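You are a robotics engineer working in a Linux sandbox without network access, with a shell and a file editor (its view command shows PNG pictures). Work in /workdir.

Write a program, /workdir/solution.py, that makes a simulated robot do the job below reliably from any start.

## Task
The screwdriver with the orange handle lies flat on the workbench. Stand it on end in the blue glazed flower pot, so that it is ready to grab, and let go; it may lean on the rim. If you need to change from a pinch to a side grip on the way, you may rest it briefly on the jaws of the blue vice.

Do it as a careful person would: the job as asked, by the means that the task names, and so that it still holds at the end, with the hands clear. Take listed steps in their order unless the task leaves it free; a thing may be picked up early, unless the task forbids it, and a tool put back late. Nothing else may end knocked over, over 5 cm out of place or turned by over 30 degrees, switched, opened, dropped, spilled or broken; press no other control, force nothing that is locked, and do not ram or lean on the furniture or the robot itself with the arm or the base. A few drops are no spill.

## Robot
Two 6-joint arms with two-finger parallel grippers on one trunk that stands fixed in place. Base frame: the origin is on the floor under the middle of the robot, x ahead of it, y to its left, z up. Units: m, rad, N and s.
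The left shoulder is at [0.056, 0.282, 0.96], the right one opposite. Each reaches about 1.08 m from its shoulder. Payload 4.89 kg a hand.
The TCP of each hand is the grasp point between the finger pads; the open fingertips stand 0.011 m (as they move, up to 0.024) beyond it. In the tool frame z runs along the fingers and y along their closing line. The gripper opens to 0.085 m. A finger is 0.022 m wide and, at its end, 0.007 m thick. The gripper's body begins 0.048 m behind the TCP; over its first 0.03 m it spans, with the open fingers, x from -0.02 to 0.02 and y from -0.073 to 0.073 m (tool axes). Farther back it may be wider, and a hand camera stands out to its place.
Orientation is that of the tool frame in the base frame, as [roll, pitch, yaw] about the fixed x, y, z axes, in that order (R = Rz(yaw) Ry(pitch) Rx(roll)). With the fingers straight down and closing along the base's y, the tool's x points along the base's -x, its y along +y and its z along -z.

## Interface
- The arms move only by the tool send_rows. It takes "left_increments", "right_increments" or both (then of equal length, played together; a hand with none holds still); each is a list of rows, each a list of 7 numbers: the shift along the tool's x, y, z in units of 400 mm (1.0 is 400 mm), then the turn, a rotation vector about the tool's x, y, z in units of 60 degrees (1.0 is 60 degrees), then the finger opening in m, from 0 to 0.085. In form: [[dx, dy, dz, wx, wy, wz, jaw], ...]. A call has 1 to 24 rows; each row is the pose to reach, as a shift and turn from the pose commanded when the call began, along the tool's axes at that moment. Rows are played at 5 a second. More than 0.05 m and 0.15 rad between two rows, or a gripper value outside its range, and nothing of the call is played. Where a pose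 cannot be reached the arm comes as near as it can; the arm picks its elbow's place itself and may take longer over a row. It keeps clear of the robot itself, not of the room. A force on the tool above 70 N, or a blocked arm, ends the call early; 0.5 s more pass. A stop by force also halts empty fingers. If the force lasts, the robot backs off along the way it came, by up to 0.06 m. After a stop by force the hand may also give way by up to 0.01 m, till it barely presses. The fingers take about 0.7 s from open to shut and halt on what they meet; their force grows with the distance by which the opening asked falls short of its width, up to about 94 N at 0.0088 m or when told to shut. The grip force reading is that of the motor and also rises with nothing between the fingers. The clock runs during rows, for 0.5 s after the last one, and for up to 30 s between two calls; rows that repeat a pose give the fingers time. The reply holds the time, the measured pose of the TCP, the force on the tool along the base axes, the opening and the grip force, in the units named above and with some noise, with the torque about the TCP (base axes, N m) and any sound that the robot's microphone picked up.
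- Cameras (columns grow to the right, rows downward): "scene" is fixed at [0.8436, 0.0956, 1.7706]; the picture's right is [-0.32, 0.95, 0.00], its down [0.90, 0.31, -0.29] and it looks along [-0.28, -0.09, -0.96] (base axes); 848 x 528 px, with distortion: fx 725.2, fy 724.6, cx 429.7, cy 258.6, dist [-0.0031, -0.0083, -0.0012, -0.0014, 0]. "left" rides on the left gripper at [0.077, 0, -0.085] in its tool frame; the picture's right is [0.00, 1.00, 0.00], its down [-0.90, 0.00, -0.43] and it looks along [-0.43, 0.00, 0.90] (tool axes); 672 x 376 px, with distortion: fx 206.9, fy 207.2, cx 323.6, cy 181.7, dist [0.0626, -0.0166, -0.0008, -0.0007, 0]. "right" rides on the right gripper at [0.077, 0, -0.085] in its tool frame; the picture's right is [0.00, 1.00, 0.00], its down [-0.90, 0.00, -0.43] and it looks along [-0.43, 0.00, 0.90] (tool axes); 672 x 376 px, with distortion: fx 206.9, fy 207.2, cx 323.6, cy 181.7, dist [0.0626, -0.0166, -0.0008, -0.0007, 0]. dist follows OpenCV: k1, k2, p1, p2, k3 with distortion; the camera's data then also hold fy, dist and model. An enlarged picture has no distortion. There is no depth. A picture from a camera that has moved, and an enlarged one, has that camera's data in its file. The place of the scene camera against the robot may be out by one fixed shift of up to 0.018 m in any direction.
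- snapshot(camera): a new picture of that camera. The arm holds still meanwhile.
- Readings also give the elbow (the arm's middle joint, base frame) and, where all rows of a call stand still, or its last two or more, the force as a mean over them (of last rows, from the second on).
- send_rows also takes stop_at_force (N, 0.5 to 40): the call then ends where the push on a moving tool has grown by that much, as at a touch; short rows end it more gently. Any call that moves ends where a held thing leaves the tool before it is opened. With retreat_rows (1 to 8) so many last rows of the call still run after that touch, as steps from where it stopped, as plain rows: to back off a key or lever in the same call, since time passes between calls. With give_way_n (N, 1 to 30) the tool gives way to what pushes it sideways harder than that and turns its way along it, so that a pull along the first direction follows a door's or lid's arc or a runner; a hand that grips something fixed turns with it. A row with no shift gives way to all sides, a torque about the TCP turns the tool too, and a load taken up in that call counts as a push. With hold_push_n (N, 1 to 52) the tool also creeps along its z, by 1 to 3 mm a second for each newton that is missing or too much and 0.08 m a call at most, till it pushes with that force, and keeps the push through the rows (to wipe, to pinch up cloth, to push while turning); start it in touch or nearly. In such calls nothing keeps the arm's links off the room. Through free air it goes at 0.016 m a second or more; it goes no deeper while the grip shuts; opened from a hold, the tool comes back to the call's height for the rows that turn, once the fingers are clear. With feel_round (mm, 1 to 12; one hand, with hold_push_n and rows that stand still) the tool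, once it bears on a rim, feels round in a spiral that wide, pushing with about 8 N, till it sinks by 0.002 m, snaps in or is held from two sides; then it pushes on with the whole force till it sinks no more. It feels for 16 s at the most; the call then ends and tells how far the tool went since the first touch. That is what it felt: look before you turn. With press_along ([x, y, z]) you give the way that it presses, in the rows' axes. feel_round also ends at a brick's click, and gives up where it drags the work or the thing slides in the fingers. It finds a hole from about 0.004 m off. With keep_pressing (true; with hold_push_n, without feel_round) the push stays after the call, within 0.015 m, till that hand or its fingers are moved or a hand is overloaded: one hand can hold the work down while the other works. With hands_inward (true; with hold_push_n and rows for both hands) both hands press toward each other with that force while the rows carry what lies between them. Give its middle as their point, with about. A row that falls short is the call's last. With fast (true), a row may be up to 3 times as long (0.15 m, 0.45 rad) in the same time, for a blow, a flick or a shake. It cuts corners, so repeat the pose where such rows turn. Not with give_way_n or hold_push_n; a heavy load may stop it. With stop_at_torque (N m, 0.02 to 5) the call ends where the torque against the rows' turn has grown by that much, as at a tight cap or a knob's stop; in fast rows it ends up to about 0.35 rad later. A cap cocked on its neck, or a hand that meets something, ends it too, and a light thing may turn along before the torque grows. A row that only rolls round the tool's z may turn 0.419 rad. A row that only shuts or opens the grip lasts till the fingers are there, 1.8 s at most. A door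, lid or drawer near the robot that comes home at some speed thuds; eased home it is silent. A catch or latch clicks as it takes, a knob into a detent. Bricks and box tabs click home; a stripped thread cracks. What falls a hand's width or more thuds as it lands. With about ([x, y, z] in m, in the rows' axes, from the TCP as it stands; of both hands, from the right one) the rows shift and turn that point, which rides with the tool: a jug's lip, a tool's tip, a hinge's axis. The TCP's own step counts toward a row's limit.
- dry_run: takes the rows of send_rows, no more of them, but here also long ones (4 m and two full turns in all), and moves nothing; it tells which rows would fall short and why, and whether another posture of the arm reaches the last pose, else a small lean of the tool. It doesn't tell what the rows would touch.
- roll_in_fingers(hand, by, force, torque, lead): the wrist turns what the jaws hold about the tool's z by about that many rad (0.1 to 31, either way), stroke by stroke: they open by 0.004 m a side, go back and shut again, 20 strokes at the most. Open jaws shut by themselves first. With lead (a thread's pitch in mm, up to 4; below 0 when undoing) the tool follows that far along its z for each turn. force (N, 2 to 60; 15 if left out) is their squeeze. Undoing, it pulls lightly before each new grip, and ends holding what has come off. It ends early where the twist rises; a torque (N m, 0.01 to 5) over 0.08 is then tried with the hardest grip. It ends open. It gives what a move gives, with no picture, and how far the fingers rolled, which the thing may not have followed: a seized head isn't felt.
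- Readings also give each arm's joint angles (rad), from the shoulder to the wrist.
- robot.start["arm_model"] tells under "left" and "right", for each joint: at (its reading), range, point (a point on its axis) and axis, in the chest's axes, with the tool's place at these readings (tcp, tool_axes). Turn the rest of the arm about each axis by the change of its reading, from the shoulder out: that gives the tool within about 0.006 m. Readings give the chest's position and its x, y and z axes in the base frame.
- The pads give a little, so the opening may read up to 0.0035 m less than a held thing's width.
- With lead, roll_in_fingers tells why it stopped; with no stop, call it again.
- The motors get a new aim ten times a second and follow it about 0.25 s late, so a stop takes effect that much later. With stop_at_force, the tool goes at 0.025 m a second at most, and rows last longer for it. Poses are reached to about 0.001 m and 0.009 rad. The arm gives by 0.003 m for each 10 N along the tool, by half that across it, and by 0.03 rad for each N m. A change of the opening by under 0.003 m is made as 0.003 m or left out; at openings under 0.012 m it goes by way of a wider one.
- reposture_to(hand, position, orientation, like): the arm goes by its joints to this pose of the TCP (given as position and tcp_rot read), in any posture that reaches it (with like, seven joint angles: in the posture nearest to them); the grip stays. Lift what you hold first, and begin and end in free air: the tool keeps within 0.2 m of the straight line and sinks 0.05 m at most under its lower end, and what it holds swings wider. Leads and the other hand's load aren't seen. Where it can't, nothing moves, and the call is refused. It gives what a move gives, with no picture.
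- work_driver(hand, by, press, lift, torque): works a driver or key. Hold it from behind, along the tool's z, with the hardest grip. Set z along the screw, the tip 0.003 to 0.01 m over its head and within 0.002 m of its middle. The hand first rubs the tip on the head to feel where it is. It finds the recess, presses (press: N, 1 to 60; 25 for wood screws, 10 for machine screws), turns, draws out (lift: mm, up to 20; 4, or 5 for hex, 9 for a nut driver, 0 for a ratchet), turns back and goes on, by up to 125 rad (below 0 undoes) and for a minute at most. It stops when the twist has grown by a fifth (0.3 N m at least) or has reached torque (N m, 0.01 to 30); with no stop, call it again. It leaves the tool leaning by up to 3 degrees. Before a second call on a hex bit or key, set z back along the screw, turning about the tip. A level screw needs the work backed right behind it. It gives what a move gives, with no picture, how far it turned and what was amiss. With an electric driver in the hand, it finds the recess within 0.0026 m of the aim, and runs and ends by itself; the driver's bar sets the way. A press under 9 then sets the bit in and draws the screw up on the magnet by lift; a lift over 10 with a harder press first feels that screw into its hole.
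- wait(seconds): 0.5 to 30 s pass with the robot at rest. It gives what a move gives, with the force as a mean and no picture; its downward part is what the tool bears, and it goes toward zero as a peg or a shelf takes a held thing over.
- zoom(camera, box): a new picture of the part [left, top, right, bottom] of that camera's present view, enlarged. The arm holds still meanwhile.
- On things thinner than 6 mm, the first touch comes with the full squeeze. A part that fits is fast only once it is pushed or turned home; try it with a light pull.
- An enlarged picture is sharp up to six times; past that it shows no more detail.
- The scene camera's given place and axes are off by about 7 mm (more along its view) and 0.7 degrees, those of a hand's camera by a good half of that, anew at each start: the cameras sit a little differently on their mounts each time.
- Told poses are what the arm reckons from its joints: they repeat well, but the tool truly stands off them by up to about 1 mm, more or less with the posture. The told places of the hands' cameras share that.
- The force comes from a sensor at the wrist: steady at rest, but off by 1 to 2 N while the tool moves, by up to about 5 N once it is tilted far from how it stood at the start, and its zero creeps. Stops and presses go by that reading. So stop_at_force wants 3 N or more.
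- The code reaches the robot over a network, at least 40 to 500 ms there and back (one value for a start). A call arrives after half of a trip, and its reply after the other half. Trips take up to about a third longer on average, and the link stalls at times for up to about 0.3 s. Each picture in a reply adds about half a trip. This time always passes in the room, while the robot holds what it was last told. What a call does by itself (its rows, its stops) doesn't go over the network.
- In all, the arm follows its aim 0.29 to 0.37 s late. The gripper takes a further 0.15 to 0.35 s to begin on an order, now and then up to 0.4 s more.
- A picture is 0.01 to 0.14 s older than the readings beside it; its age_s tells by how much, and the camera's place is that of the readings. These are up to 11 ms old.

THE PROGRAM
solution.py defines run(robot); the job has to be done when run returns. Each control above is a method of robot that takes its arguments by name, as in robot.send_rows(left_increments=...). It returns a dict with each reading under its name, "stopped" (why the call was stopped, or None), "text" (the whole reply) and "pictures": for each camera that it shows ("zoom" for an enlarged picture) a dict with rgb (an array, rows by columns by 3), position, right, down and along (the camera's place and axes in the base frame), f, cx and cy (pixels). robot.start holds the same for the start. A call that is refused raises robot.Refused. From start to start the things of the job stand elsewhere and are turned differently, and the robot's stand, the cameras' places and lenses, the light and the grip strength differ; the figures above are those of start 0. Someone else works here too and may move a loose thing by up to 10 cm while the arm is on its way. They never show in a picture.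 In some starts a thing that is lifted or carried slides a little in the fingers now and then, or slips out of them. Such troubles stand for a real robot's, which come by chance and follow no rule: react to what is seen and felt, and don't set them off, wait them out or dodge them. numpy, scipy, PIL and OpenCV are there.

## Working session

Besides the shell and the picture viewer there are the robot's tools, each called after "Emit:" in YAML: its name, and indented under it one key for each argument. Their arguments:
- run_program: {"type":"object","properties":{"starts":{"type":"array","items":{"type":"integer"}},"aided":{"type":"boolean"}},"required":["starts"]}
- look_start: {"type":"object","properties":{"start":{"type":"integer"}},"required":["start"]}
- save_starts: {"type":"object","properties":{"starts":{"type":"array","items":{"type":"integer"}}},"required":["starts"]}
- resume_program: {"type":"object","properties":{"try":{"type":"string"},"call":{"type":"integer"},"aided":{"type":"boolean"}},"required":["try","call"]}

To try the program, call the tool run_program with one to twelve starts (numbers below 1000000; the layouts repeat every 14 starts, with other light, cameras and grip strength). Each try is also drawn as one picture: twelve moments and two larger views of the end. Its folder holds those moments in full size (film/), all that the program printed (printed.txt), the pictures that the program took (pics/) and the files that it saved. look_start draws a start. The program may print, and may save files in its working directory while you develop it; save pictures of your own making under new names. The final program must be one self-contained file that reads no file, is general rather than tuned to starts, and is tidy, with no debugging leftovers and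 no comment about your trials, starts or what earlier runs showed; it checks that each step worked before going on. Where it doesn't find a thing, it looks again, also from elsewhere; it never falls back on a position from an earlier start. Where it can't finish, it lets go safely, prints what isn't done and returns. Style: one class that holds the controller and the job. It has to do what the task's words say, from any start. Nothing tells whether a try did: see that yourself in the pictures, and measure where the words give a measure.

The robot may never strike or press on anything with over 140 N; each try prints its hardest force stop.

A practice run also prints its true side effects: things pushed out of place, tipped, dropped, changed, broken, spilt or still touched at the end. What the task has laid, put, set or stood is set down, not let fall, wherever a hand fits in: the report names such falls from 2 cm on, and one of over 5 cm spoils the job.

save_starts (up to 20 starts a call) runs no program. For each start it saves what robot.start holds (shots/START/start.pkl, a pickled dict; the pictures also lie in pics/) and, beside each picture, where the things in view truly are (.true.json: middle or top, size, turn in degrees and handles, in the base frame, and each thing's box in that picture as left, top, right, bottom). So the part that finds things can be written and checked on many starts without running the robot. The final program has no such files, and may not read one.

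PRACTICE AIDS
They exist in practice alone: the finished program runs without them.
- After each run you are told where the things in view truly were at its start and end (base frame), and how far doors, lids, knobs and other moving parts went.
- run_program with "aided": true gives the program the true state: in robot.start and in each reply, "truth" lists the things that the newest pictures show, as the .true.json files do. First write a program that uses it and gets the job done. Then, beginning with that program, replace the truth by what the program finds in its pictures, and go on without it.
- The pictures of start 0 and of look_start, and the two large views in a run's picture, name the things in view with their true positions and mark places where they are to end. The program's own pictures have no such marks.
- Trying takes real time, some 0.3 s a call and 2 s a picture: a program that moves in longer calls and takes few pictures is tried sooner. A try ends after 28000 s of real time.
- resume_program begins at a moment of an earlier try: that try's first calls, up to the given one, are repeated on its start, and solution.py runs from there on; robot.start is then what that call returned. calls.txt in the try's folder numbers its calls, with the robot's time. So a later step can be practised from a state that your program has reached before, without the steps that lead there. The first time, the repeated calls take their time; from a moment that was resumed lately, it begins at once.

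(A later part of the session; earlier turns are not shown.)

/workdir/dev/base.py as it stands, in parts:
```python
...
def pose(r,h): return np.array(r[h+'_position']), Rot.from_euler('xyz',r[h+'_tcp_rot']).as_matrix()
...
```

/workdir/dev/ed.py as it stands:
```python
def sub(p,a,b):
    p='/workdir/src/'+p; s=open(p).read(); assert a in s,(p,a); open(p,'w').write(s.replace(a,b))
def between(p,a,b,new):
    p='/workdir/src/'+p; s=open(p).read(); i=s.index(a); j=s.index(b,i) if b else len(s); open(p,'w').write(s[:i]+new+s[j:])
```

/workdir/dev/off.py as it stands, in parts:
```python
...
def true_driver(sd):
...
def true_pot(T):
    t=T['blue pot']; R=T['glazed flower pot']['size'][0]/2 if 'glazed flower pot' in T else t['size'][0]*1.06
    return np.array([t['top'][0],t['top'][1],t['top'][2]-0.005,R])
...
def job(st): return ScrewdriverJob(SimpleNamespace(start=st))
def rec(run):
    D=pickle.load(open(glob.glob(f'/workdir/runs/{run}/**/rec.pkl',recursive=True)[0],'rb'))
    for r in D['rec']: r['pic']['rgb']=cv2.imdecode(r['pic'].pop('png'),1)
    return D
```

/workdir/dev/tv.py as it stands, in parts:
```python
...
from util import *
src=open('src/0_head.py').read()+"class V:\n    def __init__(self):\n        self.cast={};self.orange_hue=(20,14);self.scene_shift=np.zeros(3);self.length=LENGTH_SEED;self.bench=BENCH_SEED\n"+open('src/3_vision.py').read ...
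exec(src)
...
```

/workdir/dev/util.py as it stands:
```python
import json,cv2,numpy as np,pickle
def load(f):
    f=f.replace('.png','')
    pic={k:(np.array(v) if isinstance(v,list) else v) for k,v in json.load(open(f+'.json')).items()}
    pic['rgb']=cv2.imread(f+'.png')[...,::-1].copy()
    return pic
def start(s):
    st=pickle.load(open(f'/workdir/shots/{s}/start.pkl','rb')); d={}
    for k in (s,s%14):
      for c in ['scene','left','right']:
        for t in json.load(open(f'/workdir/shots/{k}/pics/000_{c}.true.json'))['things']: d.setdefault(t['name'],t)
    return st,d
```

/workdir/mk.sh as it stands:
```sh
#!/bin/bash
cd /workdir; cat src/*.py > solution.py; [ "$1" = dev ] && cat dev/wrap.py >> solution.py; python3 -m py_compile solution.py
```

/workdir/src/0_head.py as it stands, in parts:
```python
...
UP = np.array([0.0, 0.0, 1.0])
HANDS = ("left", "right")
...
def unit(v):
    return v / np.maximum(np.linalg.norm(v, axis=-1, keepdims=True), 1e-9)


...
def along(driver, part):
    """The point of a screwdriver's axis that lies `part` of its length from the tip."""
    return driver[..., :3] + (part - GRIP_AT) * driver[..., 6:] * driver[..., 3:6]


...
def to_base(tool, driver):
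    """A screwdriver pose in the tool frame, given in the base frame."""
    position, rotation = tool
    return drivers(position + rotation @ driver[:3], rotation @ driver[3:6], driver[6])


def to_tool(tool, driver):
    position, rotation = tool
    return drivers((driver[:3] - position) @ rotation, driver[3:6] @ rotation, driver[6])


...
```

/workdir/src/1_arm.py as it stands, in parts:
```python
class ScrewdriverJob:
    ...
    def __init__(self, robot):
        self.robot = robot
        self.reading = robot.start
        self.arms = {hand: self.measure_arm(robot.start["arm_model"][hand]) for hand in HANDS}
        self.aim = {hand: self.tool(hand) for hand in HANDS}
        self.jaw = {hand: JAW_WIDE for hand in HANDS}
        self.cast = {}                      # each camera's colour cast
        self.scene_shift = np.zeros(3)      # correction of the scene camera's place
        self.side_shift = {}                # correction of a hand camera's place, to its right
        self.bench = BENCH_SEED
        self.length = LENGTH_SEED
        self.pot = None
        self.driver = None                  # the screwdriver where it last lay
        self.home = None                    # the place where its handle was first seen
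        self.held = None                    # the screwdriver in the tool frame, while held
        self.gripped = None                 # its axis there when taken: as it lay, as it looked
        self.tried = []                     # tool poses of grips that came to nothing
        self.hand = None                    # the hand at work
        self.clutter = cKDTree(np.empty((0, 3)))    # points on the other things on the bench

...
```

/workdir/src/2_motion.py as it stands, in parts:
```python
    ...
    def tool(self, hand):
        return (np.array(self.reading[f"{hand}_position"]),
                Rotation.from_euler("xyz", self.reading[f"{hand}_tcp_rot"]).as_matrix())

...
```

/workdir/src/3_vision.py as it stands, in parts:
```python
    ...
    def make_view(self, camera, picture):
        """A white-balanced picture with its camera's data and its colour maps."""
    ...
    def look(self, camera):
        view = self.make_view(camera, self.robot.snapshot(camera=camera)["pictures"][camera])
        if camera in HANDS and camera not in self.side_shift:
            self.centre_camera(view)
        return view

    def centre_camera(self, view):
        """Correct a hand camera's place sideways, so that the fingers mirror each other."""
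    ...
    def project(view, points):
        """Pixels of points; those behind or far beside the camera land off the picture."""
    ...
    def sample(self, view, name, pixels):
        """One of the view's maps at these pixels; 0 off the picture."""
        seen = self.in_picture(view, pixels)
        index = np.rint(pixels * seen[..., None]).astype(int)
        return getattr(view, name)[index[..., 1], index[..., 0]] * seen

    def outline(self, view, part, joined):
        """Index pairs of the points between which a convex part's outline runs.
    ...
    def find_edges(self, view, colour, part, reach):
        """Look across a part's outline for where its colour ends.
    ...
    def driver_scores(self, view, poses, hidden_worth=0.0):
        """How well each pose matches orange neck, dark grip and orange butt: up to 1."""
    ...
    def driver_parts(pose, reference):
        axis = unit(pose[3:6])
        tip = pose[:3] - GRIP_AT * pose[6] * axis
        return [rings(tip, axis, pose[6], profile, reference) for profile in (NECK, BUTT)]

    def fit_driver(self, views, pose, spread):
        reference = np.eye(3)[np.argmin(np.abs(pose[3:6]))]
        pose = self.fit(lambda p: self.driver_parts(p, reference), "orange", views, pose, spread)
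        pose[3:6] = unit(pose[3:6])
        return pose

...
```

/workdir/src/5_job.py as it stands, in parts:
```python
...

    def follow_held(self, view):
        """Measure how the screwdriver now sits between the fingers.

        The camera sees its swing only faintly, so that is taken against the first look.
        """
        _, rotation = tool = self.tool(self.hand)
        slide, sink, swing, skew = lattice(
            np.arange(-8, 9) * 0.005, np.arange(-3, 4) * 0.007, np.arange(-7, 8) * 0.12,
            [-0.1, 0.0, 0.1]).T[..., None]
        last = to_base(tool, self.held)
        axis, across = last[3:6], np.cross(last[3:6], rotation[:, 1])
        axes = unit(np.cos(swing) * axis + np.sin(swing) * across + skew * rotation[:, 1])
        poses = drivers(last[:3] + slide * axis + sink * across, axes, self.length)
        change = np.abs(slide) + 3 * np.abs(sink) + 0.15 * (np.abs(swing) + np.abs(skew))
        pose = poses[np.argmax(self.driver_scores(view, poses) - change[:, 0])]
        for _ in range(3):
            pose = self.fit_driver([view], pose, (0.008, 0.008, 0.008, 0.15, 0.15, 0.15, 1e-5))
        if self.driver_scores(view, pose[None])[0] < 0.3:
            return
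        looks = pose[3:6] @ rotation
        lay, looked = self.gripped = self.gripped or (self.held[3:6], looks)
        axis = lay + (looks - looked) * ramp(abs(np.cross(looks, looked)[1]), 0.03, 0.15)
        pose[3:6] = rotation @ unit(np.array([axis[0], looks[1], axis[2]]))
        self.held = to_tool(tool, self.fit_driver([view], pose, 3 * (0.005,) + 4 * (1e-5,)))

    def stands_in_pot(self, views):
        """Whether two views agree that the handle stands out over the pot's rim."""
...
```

View /workdir/my/m.png

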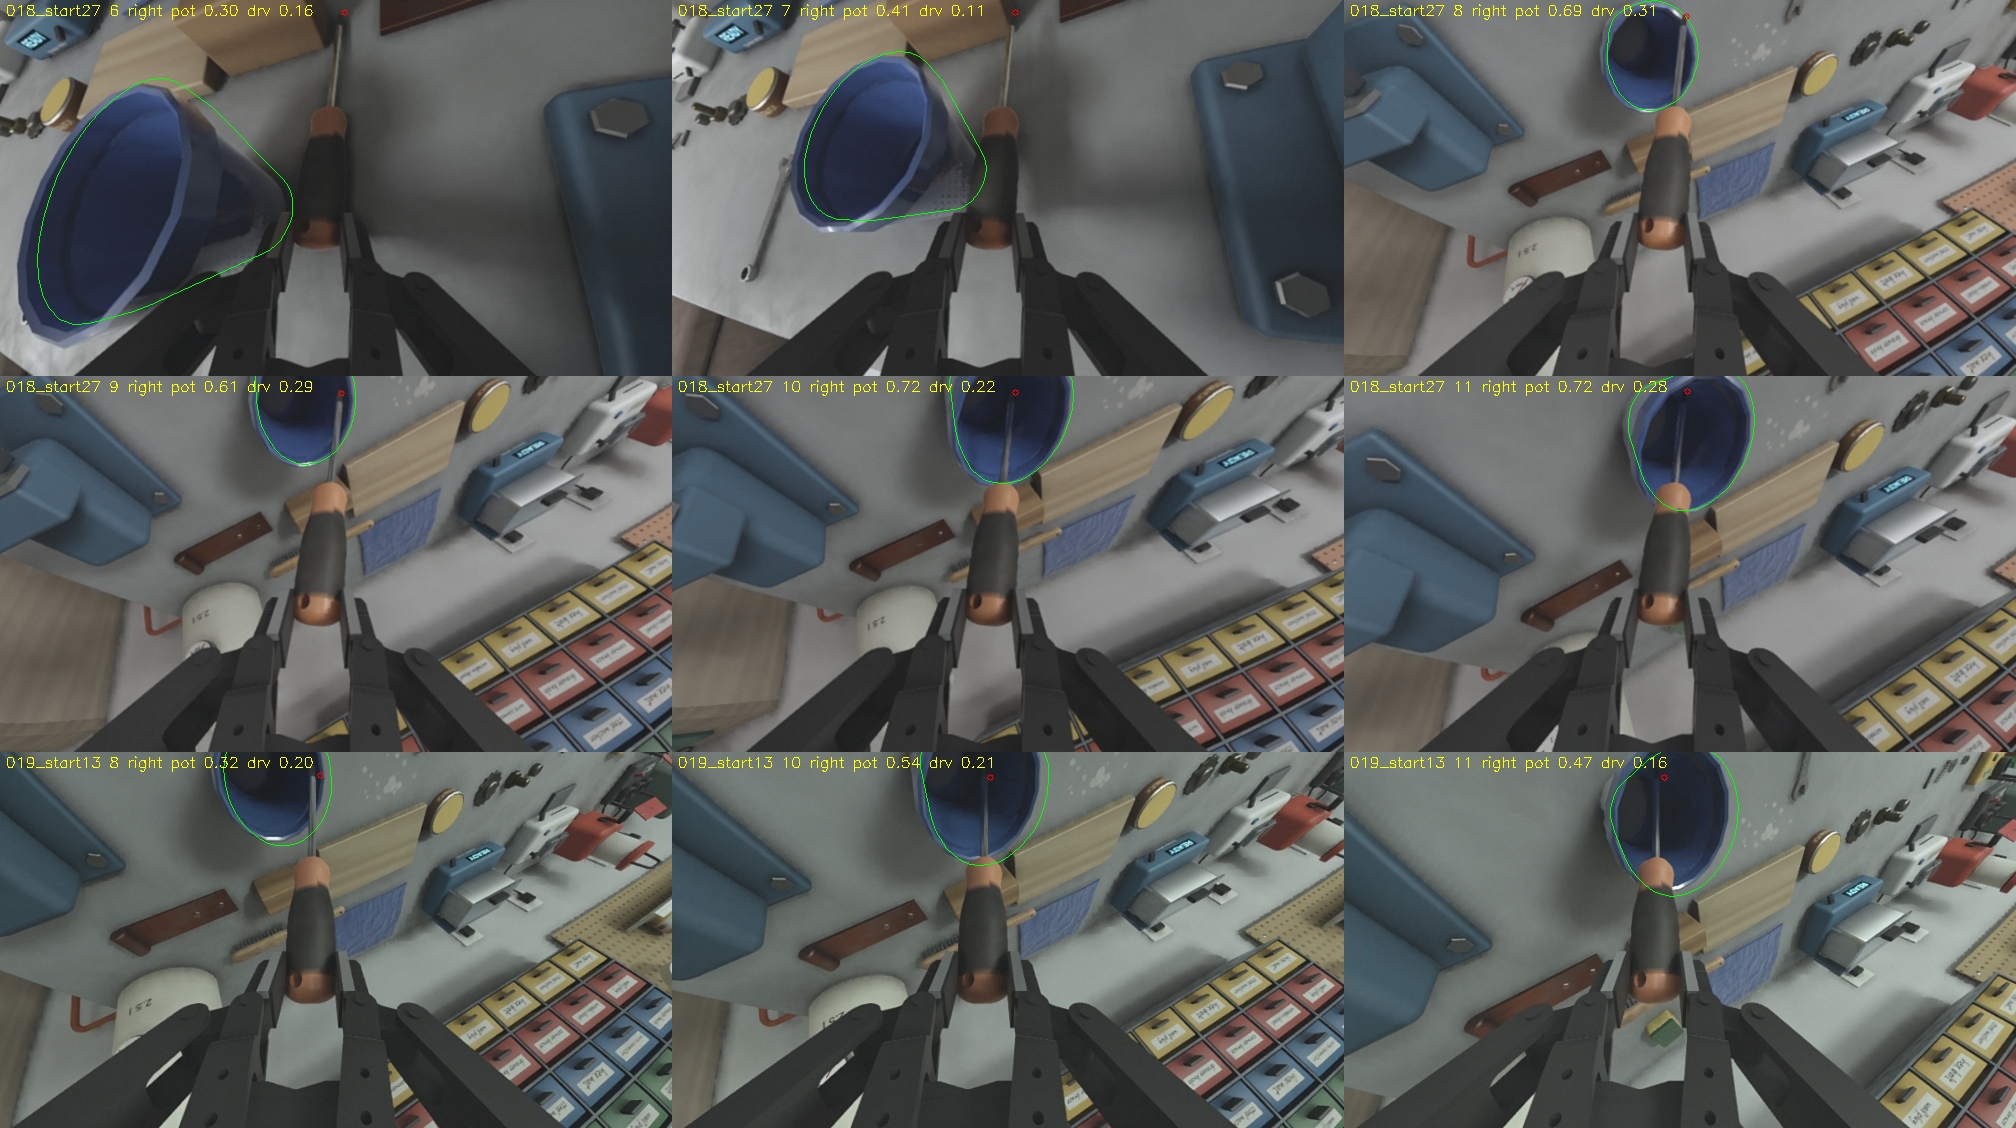

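```bash
cd /workdir/dev; cat > th3.py <<'E'
from off import *
from multiprocessing import Pool
mm=lambda v:np.round(np.asarray(v)*1000).astype(int)
f=lambda h:np.degrees(np.arctan2(-h[5],-h[3]))
def go(run):
    D=rec(run); J=job(D['start']); line=''; was=False; E=[]; rng=np.random.default_rng(1)
    for i,r in enumerate(D['rec']):
        if not (i<3 or r['held'] and r['cam']==r['hand']): was=was and r['held']; continue
        J.reading=r['r']; v=J.make_view(r['cam'],r['pic'])
        if i<3:
            if r['cam'] in HANDS: J.centre_camera(v)
            continue
        t=true_driver(r['T']['cross screwdriver']); J.hand=r['hand']; tl=J.tool(J.hand); J.pot=true_pot(r['T']); b=to_tool(tl,t)
        if not was:
            J.held=b.copy(); J.held[:3]+=rng.normal(size=3)*.002; J.held[4]=0; J.held[3:6]=unit(J.held[3:6]); J.held[6]+=rng.normal()*.002; J.length=J.held[6]; J.gripped=None; b0=b; good=np.linalg.norm(b[:3])<.055 and b[3]<0
            line+='\n%s %d (%.0f %s):'%(run,i,f(b),mm(b[:3]))
        was=True
        if not good: continue
        J.follow_held(v); e=along(J.held,0)-along(b,0); moved=np.linalg.norm(along(b,0)-along(b0,0))
        E.append((np.linalg.norm(e),moved)); line+=' %.0f/%d%s'%(f(J.held)-f(b),mm(np.linalg.norm(e)),'[m%d]'%mm(moved) if moved>.006 else '')
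    return line[1:],E
cv2.setNumThreads(1)
R=Pool(2).map(go,sys.argv[1:],1)
for l,E in R:
    if E and max(e[0] for e in E)>.010: print(l)
E=np.array(sum((r[1] for r in R),[]))*1000
for m in (E[:,1]<=6,E[:,1]>6): print(m.sum(),np.percentile(E[m,0],[50,75,90,97,100]))
E
R=$(cd ../runs; ls -d 011_* 012_* 015_* 017_* 018_* 019_* 020_*); time python3 th3.py $R
```

```text
011_start11 7 (33 [-2  0 14]): -0/4 4/13[m15] 0/4 -0/4 -0/5 0/5
011_start12 12 (14 [ 0  1 14]): 0/5 -0/5 1/4 -1/11[m14] 2/2[m22] 1/4[m24] 3/4[m35] 3/14[m47] 1/4[m56] 1/5[m56] -1/9[m56] -2/11[m55]
011_start4 11 (44 [-6  1  9]): -0/5 -3/11[m10] -1/7[m8] -1/7[m9] 7/12[m8] 7/11[m10]
011_start6 15 (44 [-2  0 15]): -0/10
011_start6 23 (4 [-1  0 11]): 0/4 1/4 0/4 -1/3 -2/6[m13] -1/5[m13] -1/4[m12] -2/5[m12] -1/5[m13] -3/8[m13] -3/7[m12] -2/7[m12] -2/6[m13] -0/4[m20] -2/7[m20] 0/3[m18] -1/4[m20] 7/13[m20] 2/6[m29] 2/6[m28] 1/4[m28] -1/4[m30]
011_start7 6 (43 [-4  1 14]): -0/7 1/9[m10] -1/10 2/12[m14] -0/8 2/11[m14]
011_start8 7 (44 [-1 -1 16]): -0/13
011_start9 7 (43 [-3  0 14]): -0/7 -1/10 5/12[m18] -0/8 -1/8 -1/8
012_start16 7 (43 [-4  0 13]): -0/5
012_start16 15 (44 [-4  1 13]): -0/6 1/3 0/4 1/3 1/3 6/20[m19]
012_start17 12 (15 [-2  2 30]): -0/10 -1/12 -0/11 -1/12 -1/11 -1/12
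012_start19 13 (33 [-3 -1 15]): 0/9 -1/9 -1/10 -1/11 -0/9 -1/10
012_start20 13 (14 [ 3 -2 11]): -0/7
012_start20 19 (-153 [62  2 49]):
012_start20 25 (-168 [68  1 29]):
012_start20 33 (44 [-4  1 11]): -0/23 -1/7[m26] -1/6[m28] 0/7[m31] -0/7[m32] -1/6[m32]
017_start24 6 (43 [-1  1 18]): -0/6 -0/6 1/5[m50] 1/5[m53] 3/12[m45] 0/11[m47] -2/7[m52] 1/12[m52]
017_start25 7 (23 [-2  0 15]): -0/8 0/7 0/8 -1/12 -0/9 -0/9 -1/10
017_start26 6 (43 [-4  0 13]): -0/4 -0/3 0/4 -1/4 0/4 4/21[m18] -1/5
017_start28 13 (43 [ 0  0 18]): -0/13 -0/12 -0/14 -0/13 -1/13 -1/15[m7] -1/13
017_start29 12 (12 [-1  0 22]): 0/8 -0/8 -0/19[m16] -1/10 -2/20[m17] -1/10 -1/11
017_start32 6 (43 [-3  0 18]): -0/6 -0/6 -0/10 -1/7 2/14[m12] -0/6 -0/7
017_start34 7 (23 [ 3 -1 18]): -0/7 0/7 -1/7 -0/7 -1/7 -1/7 5/18[m17]
017_start35 11 (43 [-2  0 16]): -0/4 0/4 -2/5 -1/4 2/11[m14] -1/5 2/10[m12]
018_start27 6 (43 [19  4 44]): -0/11 9/17 8/14 3/16 13/33 12/19 9/16
019_start13 6 (43 [14  1 38]): -0/9 1/8 0/10 -0/9 14/31 0/7 14/17
201 [ 6.811  8.328 11.433 16.019 32.714]
60 [ 7.1   11.574 14.049 19.791 21.351]
real	0m17.625s
user	0m32.802s
sys	0m1.173s
```

```bash
cd /workdir/dev; cat > th4.py <<'E'
from off import *
from multiprocessing import Pool
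mm=lambda v:np.round(np.asarray(v)*1000).astype(int)
f=lambda h:np.degrees(np.arctan2(-h[5],-h[3]))
def go(run):
    D=rec(run); J=job(D['start']); was=False; G=[]; ims=[]
    for i,r in enumerate(D['rec']):
        if not (i<3 or r['held'] and r['cam']==r['hand']): was=was and r['held']; continue
        J.reading=r['r']; v=J.make_view(r['cam'],r['pic'])
        if i<3:
            if r['cam'] in HANDS: J.centre_camera(v)
            continue
        t=true_driver(r['T']['cross screwdriver']); J.hand=r['hand']; tl=J.tool(J.hand); J.pot=true_pot(r['T']); b=to_tool(tl,t)
        if not was: good=np.linalg.norm(b[:3])<.055 and b[3]<0; G.append((run,i,f(b),[])); b0=b
        was=True
        if not good: continue
        p=to_base(tl,b0)
        for _ in range(3): p=J.fit_driver([v],p,(0.008, 0.008, 0.008, 0.15, 0.15, 0.15, 1e-5))
        G[-1][3].append(f(to_tool(tl,p))-f(b0))
        if DRAW:
            S=4; im=cv2.convertScaleAbs(cv2.resize(r['pic']['rgb'][...,::-1],None,fx=S,fy=S,interpolation=cv2.INTER_CUBIC),alpha=1.5); Q=lambda x:tuple(((x+.5)*S).round().astype(int).tolist())
            for part in J.driver_parts(p,UP):
                for a,c in J.outline(v,part,True): cv2.line(im,Q(J.project(v,part[a])),Q(J.project(v,part[c])),(0,255,0),1)
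                for q in J.find_edges(v,'orange',part,.1)[2]: cv2.circle(im,Q(q),2,(255,0,0),-1)
            ims.append(im[90*S:290*S,285*S:365*S])
    return G,ims
cv2.setNumThreads(1); DRAW=len(sys.argv)<4
R=Pool(2).map(go,sys.argv[1:],1); A=[]
for G,_ in R:
    for g in G:
        if len(g[3])>3: print(g[0],g[1],round(g[2]),np.round(g[3]).astype(int)); A+=list(np.abs(np.array(g[3][1:])-g[3][0]))
print(np.percentile(A,[50,75,90,97,100]))
if DRAW: cv2.imwrite('/workdir/my/m.png',np.vstack([np.hstack(r[1][:6]) for r in R]))
E
R=$(cd ../runs; ls -d 011_* 012_* 015_* 017_* 018_* 019_* 020_*); python3 th4.py $R; python3 th4.py 018_start27 019_start13
```

```text
011_start0 7 43 [-2 -1 -2 -1 -1 -2]
011_start1 12 43 [-1 -2 -1 -2 -1 -2]
011_start11 7 33 [ 0  1  1  1  1 -1]
011_start12 12 14 [ 1  1  1  6 10 10 13 20 21 21 19 18]
011_start2 7 43 [-2 -1  0  0  0  0]
011_start3 14 43 [-2 -2 -2 -2 -2 -2]
011_start4 11 44 [0 0 2 2 7 8]
011_start5 13 34 [ 0  0  0  1  0 -1]
011_start6 23 4 [ 0  0  3  0  5  5  5  5  5  5  4  4  5  8  7  8  8  7 12 12 11 10]
011_start7 6 43 [-2 -1  0  0 -1 -1]
011_start9 7 43 [-1 -1  0 -1  0  0]
012_start10 6 43 [-2 -1 -1 -1 -1 -2]
012_start14 7 44 [-3 -1 -2 -2 -2 -2]
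012_start15 7 43 [-1 -1 -1 -2 -1 -2]
012_start16 15 44 [-2 -1 -2  0 -1  0]
012_start17 12 15 [0 1 1 0 0 1]
012_start18 11 45 [-3 -2 -2 -2 -2 -3]
012_start19 13 33 [1 0 0 0 0 0]
012_start20 33 44 [ 0 -1  1  1 -2 -1]
012_start21 19 54 [ -7 -10 -10 -10  -9  -9]
012_start22 13 43 [-1  1 -1 -1  0  0]
017_start24 6 43 [-1 -1 16  7 17  6 14  2]
017_start25 7 23 [-1  1  1  1  1  0  1]
017_start26 6 43 [-1 -3 -1  0 -1 -1 -1]
017_start28 13 43 [-2 -1 -1 -1 -1 -1 -1]
017_start29 12 12 [ 9 10  9  9  9  9  6]
017_start30 16 43 [-1 -1  0  0  0  0  0]
017_start31 6 13 [-1  0  2  0  1  2  0]
017_start32 6 43 [-2 -1 -3 -3 -3 -3 -3]
017_start33 7 13 [-1  3  0  1  1  1  0]
017_start34 7 23 [0 1 1 1 1 1 1]
017_start35 11 43 [-1 -1 -1 -1 -1 -2 -2]
018_start27 6 43 [-9 -8 -5 -8  0 -1 -4]
019_start13 6 43 [  2   3 -11   1   2 -11   1]
020_start23 17 43 [ -7  -6 -15  -7  -7  -7  -6]
[ 0.913  2.006  7.358 16.633 20.514]
018_start27 6 43 [-9 -8 -5 -8  0 -1 -4]
019_start13 6 43 [  2   3 -11   1   2 -11   1]
[ 2.465  7.618 11.74  12.521 12.734]
```

View /workdir/my/m.png

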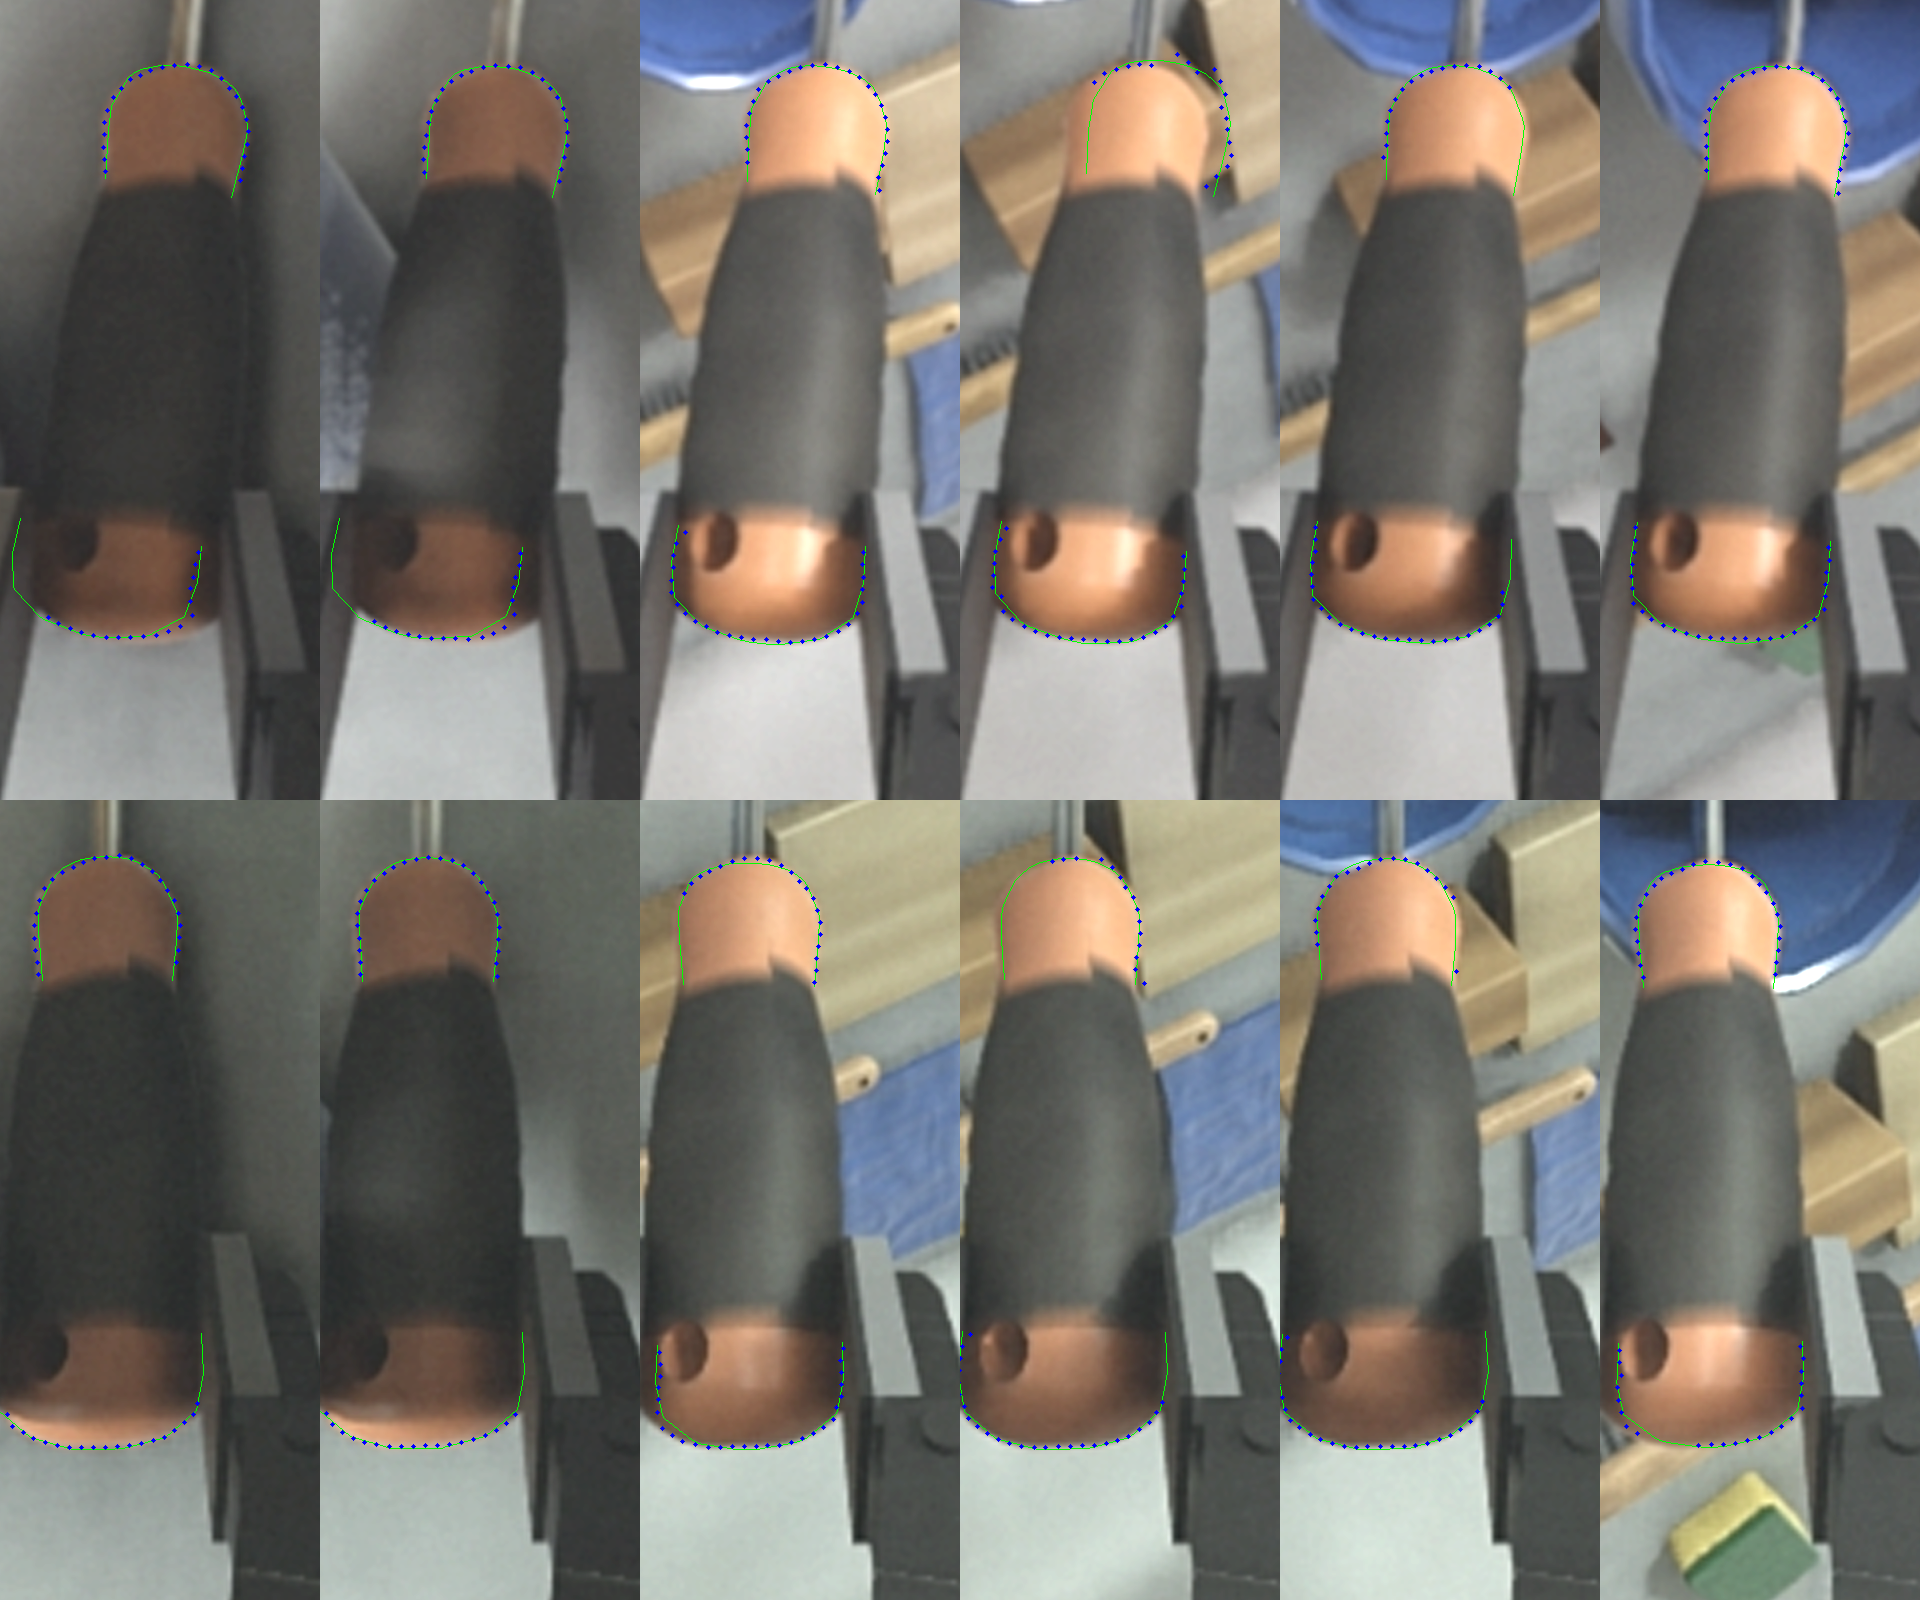

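```bash
cd /workdir/dev; python3 - <<'E'
from ed import *
sub('5_job.py','''    def follow_held(self, view):
        """Measure how the screwdriver now sits between the fingers.

        The camera sees its swing only faintly, so that is taken against the first look.
        """
''','''    def find_seams(self, view):
        """The picture rows at which the dark grip of the held screwdriver begins and ends."""
        driver = to_base(self.tool(self.hand), self.held)
        pixels = self.project(view, along(driver, np.linspace(0.52, 1.0, 400)[:, None]))
        band = pixels[:, None] + np.outer(np.arange(-8, 9), (1, 0))
        colour = (self.sample(view, "sat", band) * self.sample(view, "value", band)).mean(1)
        slope = gaussian_filter1d(colour, 5, order=1)
        return pixels[[np.argmin(slope[:200]), 200 + np.argmax(slope[200:])], 1]

    def follow_held(self, view):
        """Measure how the screwdriver sits between the fingers, if it is new there or has slid.

        The camera sees its swing only faintly, so that is taken against the first look.
        """
        if self.gripped and np.abs(self.find_seams(view) - self.seams).max() < 1.0:
            return
''')
sub('5_job.py','''3 * (0.005,) + 4 * (1e-5,)))
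''','''3 * (0.005,) + 4 * (1e-5,)))
        self.seams = self.find_seams(view)
''')
sub('0_head.py','''        self.tried = [] ''','''        self.seams = None                   # where the camera last saw its seams
        self.tried = [] ''')
E
sed -e 's/G\[-1\]\[3\].append(f(to_tool(tl,p))-f(b0))/J.held=b0; G[-1][3].append(np.r_[J.find_seams(v),f(b)])/; s/for _ in range(3): p=/for _ in range(0): p=/; s/if len(g\[3\])>3: print.*/if len(g[3])>3: X=np.array(g[3])-g[3][0]; print(g[0],g[1],round(g[2])," ".join("%.1f,%.1f(%.0f)"%tuple(x) for x in X[1:12])); A+=[0]/' th4.py > th5.py; R=$(cd ../runs; ls -d 011_* 012_* 015_* 017_* 018_* 019_* 020_*); python3 th5.py $R
```

```text
011_start0 7 43 0.9,-3.3(-0) 0.5,-1.7(0) 0.3,-0.3(1) 0.1,0.1(1) 0.2,-22.5(1)
011_start1 12 43 0.3,0.2(1) 0.5,-1.0(1) 0.3,-3.9(1) 0.3,-14.6(-0) 0.3,-14.5(-0)
011_start11 7 33 -1.0,13.8(-4) -0.6,13.8(-0) -0.8,14.1(0) -0.9,14.5(0) -0.5,13.9(-0)
011_start12 12 14 -0.2,-0.2(0) -1.3,0.1(-1) 0.3,1.6(5) -0.3,2.7(8) -0.3,2.3(8) 0.2,3.3(12) 0.4,-17.3(16) 0.5,-29.3(19) 0.7,-33.0(20) 0.5,-43.6(20) 0.4,-64.1(19)
011_start2 7 43 -0.4,1.1(-0) -0.2,0.6(0) -0.4,0.9(0) 0.1,0.7(-0) -0.5,0.8(0)
011_start3 14 43 0.6,-6.6(0) 0.3,-1.4(-0) 0.5,-2.4(-1) 0.4,-7.3(0) 0.3,-7.7(-0)
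011_start4 11 44 3.7,1.7(4) 3.8,1.7(3) 4.0,2.5(3) 4.0,3.3(3) 3.7,3.0(4)
011_start5 13 34 1.6,0.9(-1) 1.1,0.7(0) 1.2,0.9(-0) 1.1,0.6(0) 0.8,0.5(0)
011_start6 23 4 -0.1,-0.8(-1) 0.6,-2.0(0) 1.2,-1.1(1) -2.9,-0.8(4) -2.2,-0.5(3) -1.6,-0.1(3) -2.8,-1.1(3) -2.3,-0.6(3) -1.5,-0.1(4) -3.0,0.1(4) -3.8,-0.4(3)
011_start7 6 43 -0.2,-19.4(-1) -0.1,-2.4(1) -0.2,-2.2(-2) -0.2,-1.7(0) -0.2,-2.4(-2)
011_start9 7 43 0.1,-20.9(1) 0.2,-2.2(-5) 0.2,-1.6(0) 0.5,-2.0(1) 0.4,-1.4(1)
012_start10 6 43 0.4,-20.5(1) -0.1,-20.4(0) 0.3,-20.5(1) -0.1,-21.1(1) 0.5,-20.3(1)
012_start14 7 44 0.5,-22.4(-0) 0.4,-0.4(-1) 0.4,-0.9(-1) 0.4,-22.0(-1) 0.1,-22.3(-1)
012_start15 7 43 0.4,0.3(0) 0.2,9.0(1) 0.1,7.6(0) 0.1,7.7(0) -0.0,7.8(1)
012_start16 15 44 0.1,-1.0(-1) -0.2,-1.3(-0) -0.0,-1.4(-1) -0.1,-1.4(-1) -0.2,-1.3(-6)
012_start17 12 15 0.7,-0.0(1) 0.2,-0.4(0) 0.5,-0.3(1) 0.5,-0.5(1) 0.1,-0.5(1)
012_start18 11 45 0.8,0.4(-1) 0.2,0.9(-1) 0.5,0.8(-1) 0.4,0.8(-1) -0.1,1.0(-1)
012_start19 13 33 1.1,-13.8(1) 0.7,-0.1(1) 1.0,-0.5(1) 0.9,-0.2(0) 0.8,-0.3(1)
012_start20 33 44 1.1,2.6(1) 0.7,3.2(1) 1.2,4.9(-0) 1.3,4.1(0) 1.5,4.8(1)
012_start21 19 54 1.1,0.4(-0) 1.2,0.4(-0) 0.7,0.4(-0) 0.7,0.7(0) 0.1,0.1(0)
012_start22 13 43 1.2,-2.7(0) 0.6,-2.1(0) 1.2,-1.5(1) 1.2,-1.9(0) 0.6,-0.6(0)
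017_start24 6 43 0.1,-0.7(0) 4.7,-10.9(17) 4.6,-30.6(17) 4.8,-31.2(15) 4.8,-31.3(15) 4.6,-30.7(17) 4.9,-30.0(17)
017_start25 7 23 0.0,-0.4(-0) -0.1,1.2(-0) 0.0,0.8(1) -0.3,1.0(0) -0.2,1.3(0) -0.3,1.1(1)
017_start26 6 43 -0.0,-0.1(-0) -0.2,-14.5(-0) -0.1,-15.2(1) -0.1,-16.0(-0) -0.1,-15.7(-4) -0.5,-16.1(1)
017_start28 13 43 0.5,0.4(0) 1.2,-18.8(0) 0.9,-19.5(0) 0.6,-6.6(1) 0.6,-7.1(1) 0.8,-15.9(1)
017_start29 12 12 0.1,-0.8(0) 1.5,-1.0(0) 0.6,-0.5(1) 1.0,-1.1(2) 0.8,-1.6(1) 0.9,-27.0(1)
017_start30 16 43 -0.0,-0.1(0) 1.1,2.4(1) 1.2,2.4(2) 0.8,2.4(2) 0.8,3.2(2) 0.7,3.0(2)
017_start31 6 13 -0.4,0.3(1) 0.3,0.5(0) 1.2,-0.5(-0) 1.4,-0.5(0) 1.0,-0.3(0) 0.9,-0.3(0)
017_start32 6 43 0.1,-0.0(0) 0.4,-0.3(0) 0.2,-0.0(1) 0.3,-17.0(-2) 0.3,-16.4(0) 0.9,-16.6(0)
017_start33 7 13 0.0,-0.3(1) 0.6,-12.3(1) -0.1,-1.2(1) 0.1,-1.3(0) -0.0,-1.1(0) 0.2,-1.2(1)
017_start34 7 23 -0.1,0.4(0) 0.0,2.5(1) -0.2,1.8(0) -0.2,2.0(1) -0.0,1.7(1) 0.1,1.8(-5)
017_start35 11 43 -0.1,-0.0(-0) -0.3,0.5(2) -0.2,0.5(1) -0.2,-0.1(-2) -0.4,0.1(1) -0.6,-0.1(-2)
018_start27 6 43 -0.1,-0.5(-0) 0.7,-1.5(1) 0.8,-1.6(1) 0.6,-1.2(0) 0.7,-1.5(0) 1.0,-1.3(-0)
019_start13 6 43 -0.2,-0.5(-0) 1.1,-25.3(0) 0.9,-25.8(0) 1.1,-25.9(1) 1.4,-25.6(1) 1.3,-25.7(1)
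020_start23 17 43 0.2,-15.1(-0) 0.5,-15.0(1) 0.6,-14.6(0) 0.4,-14.7(1) 0.4,-15.2(1) 0.4,-14.9(0)
[0. 0. 0. 0. 0.]Traceback (most recent call last):
  File "<stdin>", line 28, in <module>
  File "/workdir/dev/ed.py", line 2, in sub
    p='/workdir/src/'+p; s=open(p).read(); assert a in s,(p,a); open(p,'w').write(s.replace(a,b))
                                                  ^^^^^^
AssertionError: ('/workdir/src/0_head.py', '        self.tried = [] ')
```

```bash
cd /workdir/dev; python3 - <<'E'
from ed import *
between('5_job.py','    def find_seams','    def follow_held','''    def handle_rows(self, view, driver):
        """The first and the last row of the picture that a screwdriver's handle covers."""
        rows = self.project(view, np.vstack(self.driver_parts(driver, view.axes[0])))[:, 1]
        return np.array([rows.min(), rows.max()])

''')
sub('5_job.py','''        if self.gripped and np.abs(self.find_seams(view) - self.seams).max() < 1.0:
            return
''','')
sub('5_job.py','''        self.seams = self.find_seams(view)
''','')
E
sed -i 's/J.find_seams(v)/J.handle_rows(v,p)/; s/range(0)/range(3)/' th5.py;  R=$(cd ../runs; ls -d 011_* 012_* 015_* 017_* 018_* 019_* 020_*); python3 th5.py $R; grep -n 'self.tried = ' ../src/*
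```

```text
011_start0 7 43 0.3,-0.8(-0) 0.6,-0.8(0) 0.4,0.4(1) 0.1,0.8(1) 0.2,0.8(1)
011_start1 12 43 -0.0,-0.1(1) -0.1,-0.1(1) -0.0,-0.1(1) -0.2,-0.1(-0) -0.1,-0.1(-0)
011_start11 7 33 0.1,0.5(-4) 0.1,0.5(-0) 0.1,0.5(0) 0.0,0.6(0) 0.2,1.0(-0)
011_start12 12 14 0.4,0.6(0) 0.4,-0.5(-1) 3.6,9.5(5) 5.1,11.4(8) 5.0,11.7(8) 7.9,16.0(12) 13.0,22.9(16) 12.9,23.1(19) 12.9,23.2(20) 12.9,22.8(20) 13.0,23.0(19)
011_start2 7 43 0.1,0.5(-0) 0.1,-1.7(0) 0.0,-2.0(0) -0.0,-2.1(-0) 0.4,-1.9(0)
011_start3 14 43 -0.1,-0.1(0) -0.3,-0.1(-0) -0.1,-0.2(-1) -0.4,-0.1(0) -0.6,-0.0(-0)
011_start4 11 44 -8.2,0.8(4) -8.2,0.9(3) -8.2,1.0(3) -8.7,1.2(3) -8.8,1.0(4)
011_start5 13 34 -0.0,-0.1(-1) -0.0,-0.4(0) -0.1,-0.4(-0) -0.2,-0.3(0) -0.2,-0.2(0)
011_start6 23 4 0.3,-0.9(-1) 1.0,5.0(0) 0.3,-0.4(1) 0.8,1.8(4) 1.7,5.6(3) 1.2,3.2(3) 0.8,1.7(3) 1.7,5.1(3) 1.1,2.5(4) 1.1,1.7(4) 1.5,2.3(3)
011_start7 6 43 -0.1,0.4(-1) -0.1,0.1(1) -0.0,0.1(-2) -0.3,0.3(0) -0.3,0.4(-2)
011_start9 7 43 -0.1,-0.2(1) 0.1,-0.3(-5) 0.1,-0.4(0) 0.1,-0.3(1) 0.2,-0.3(1)
012_start10 6 43 -0.4,-0.7(1) -0.4,-0.7(0) -0.3,-0.7(1) -0.6,-0.7(1) -0.7,-0.6(1)
012_start14 7 44 -0.5,-0.6(-0) -0.2,-0.5(-1) -0.2,-0.3(-1) -0.3,-0.3(-1) -0.3,-0.3(-1)
012_start15 7 43 -0.3,-0.2(0) -0.2,-0.1(1) -0.2,-0.1(0) -0.3,-0.2(0) -0.3,-0.1(1)
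012_start16 15 44 -0.1,0.6(-1) -0.0,0.4(-0) -0.1,0.4(-1) -0.1,0.4(-1) 0.2,0.4(-6)
012_start17 12 15 0.9,-0.3(1) 1.1,0.6(0) 1.0,0.2(1) 1.1,0.3(1) 1.3,0.5(1)
012_start18 11 45 -0.7,0.7(-1) -0.6,0.5(-1) -0.6,0.6(-1) -0.6,0.7(-1) -0.6,0.7(-1)
012_start19 13 33 -0.3,0.6(1) -0.3,1.0(1) -0.2,1.1(1) -0.3,0.8(0) -0.3,0.7(1)
012_start20 33 44 0.7,1.5(1) 0.7,1.5(1) 1.4,2.5(-0) 1.4,2.8(0) 1.1,2.5(1)
012_start21 19 54 0.5,1.8(-0) 0.5,1.2(-0) 0.4,1.9(-0) 0.4,2.1(0) -0.8,1.1(0)
012_start22 13 43 -0.4,-0.3(0) 0.0,-0.0(0) 0.1,0.0(1) -0.2,-0.1(0) -0.3,0.0(0)
017_start24 6 43 0.2,0.0(0) 13.3,-5.0(17) -0.7,-5.6(17) 13.0,-5.7(15) 2.8,-5.6(15) 13.0,-5.8(17) -10.4,-6.2(17)
017_start25 7 23 -0.0,0.0(-0) 0.1,0.5(-0) 0.1,0.4(1) 0.2,0.6(0) 0.1,0.6(0) 0.1,0.5(1)
017_start26 6 43 0.3,0.0(-0) 0.1,0.1(-0) 0.2,-0.1(1) 0.2,0.1(-0) 0.1,0.1(-4) 0.2,0.1(1)
017_start28 13 43 -0.0,-0.2(0) -0.0,0.2(0) -0.0,0.3(0) -0.1,0.3(1) -0.1,0.3(1) -0.1,0.3(1)
017_start29 12 12 0.4,-0.0(0) 0.4,-0.0(0) 0.4,0.4(1) 0.5,0.3(2) 0.7,0.2(1) 1.1,-0.2(1)
017_start30 16 43 0.0,-0.2(0) 1.7,2.3(1) 1.8,2.2(2) 1.7,2.3(2) 1.6,2.3(2) 1.7,2.4(2)
017_start31 6 13 0.8,0.3(1) 0.2,-0.2(0) 0.6,0.0(-0) 0.2,0.1(0) 0.3,0.2(0) 0.8,0.2(0)
017_start32 6 43 0.1,-0.2(0) -0.1,-0.4(0) -0.3,-0.5(1) -0.2,-0.5(-2) -0.3,-0.5(0) -0.4,-0.5(0)
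017_start33 7 13 0.4,-0.1(1) 0.3,-0.4(1) 0.6,-0.3(1) 0.6,-0.1(0) 0.5,0.1(0) 0.8,0.1(1)
017_start34 7 23 0.1,0.0(0) 0.0,0.6(1) 0.4,1.0(0) 0.3,1.0(1) 0.3,0.8(1) 0.6,0.8(-5)
017_start35 11 43 0.2,0.1(-0) 0.0,0.4(2) 0.0,0.4(1) -0.1,0.5(-2) -0.2,0.5(1) -0.1,0.5(-2)
018_start27 6 43 0.2,0.3(-0) 0.0,1.7(1) -1.3,1.6(1) 0.1,1.5(0) 0.2,1.5(0) 0.4,1.8(-0)
019_start13 6 43 0.4,-0.1(-0) 1.7,0.2(0) 0.4,-0.0(0) 0.6,0.1(1) 2.1,-0.5(1) 1.7,-0.1(1)
020_start23 17 43 0.1,0.3(-0) -2.1,0.3(1) -0.0,0.5(0) -0.1,0.5(1) 0.1,0.4(1) -0.1,0.3(0)
[0. 0. 0. 0. 0.]
../src/1_arm.py:20:        self.tried = []                     # tool poses of grips that came to nothing
```

```bash
cd /workdir/dev; python3 - <<'E'
from ed import *
between('5_job.py','    def handle_rows','    def follow_held','')
sub('5_job.py','''        if self.driver_scores(view, pose[None])[0] < 0.3:
            return
        looks = pose[3:6] @ rotation
        lay, looked = self.gripped = self.gripped or (self.held[3:6], looks)
''','''        if self.driver_scores(view, pose[None])[0] < 0.3:
            return
        rows = self.project(view, np.vstack(self.driver_parts(pose, rotation[:, 1])))[:, 1]
        looks, ends = pose[3:6] @ rotation, np.array([rows.min(), rows.max()])
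        lay, looked, last_ends = self.gripped or (self.held[3:6], looks, np.inf)
        if np.abs(ends - last_ends).max() < 2.5:
            return
        self.gripped = lay, looked, ends
''')
sub('1_arm.py','''# its axis there when taken: as it lay, as it looked''','''# its first axis there, as it lay and as it looked,
                                            # and the picture rows of its handle's two ends''')
E
R=$(cd ../runs; ls -d 011_* 012_* 015_* 017_* 018_* 019_* 020_*); python3 th3.py $R | tail -12; cd ..; ./mk.sh dev
```

```text
017_start24 6 (43 [-1  1 18]): -0/6 -0/6 1/5[m50] -0/6[m53] 2/12[m45] 2/12[m47] 0/4[m52] 2/12[m52]
017_start25 7 (23 [-2  0 15]): -0/8 0/7 0/8 -1/11 -0/8 -0/9 -1/10
017_start26 6 (43 [-4  0 13]): -0/4 0/3 0/4 -1/3 0/4 4/21[m18] -1/4
017_start28 13 (43 [ 0  0 18]): -0/13 -0/13 -0/14 -0/13 -1/13 -1/15[m7] -1/13
017_start29 12 (12 [-1  0 22]): 0/8 -0/8 -0/17[m16] -1/11 -2/19[m17] -1/10 -1/10
017_start32 6 (43 [-3  0 18]): -0/6 -0/6 -0/10 -1/7 2/13[m12] -0/7 -0/7
017_start34 7 (23 [ 3 -1 18]): -0/7 -0/6 -1/7 -0/6 -1/7 -1/6 5/16[m17]
017_start35 11 (43 [-2  0 16]): -0/4 0/4 -2/5 -1/4 2/11[m14] -1/4 2/10[m12]
018_start27 6 (43 [19  4 44]): -0/11 0/11 -1/12 -1/14 -0/12 -0/12 0/11
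019_start13 6 (43 [14  1 38]): -0/9 0/9 -0/12 -0/10 -1/14 -1/13 -1/12
201 [ 6.573  8.546 11.791 13.6   22.75 ]
60 [ 9.911 13.201 16.138 20.372 20.675]
```

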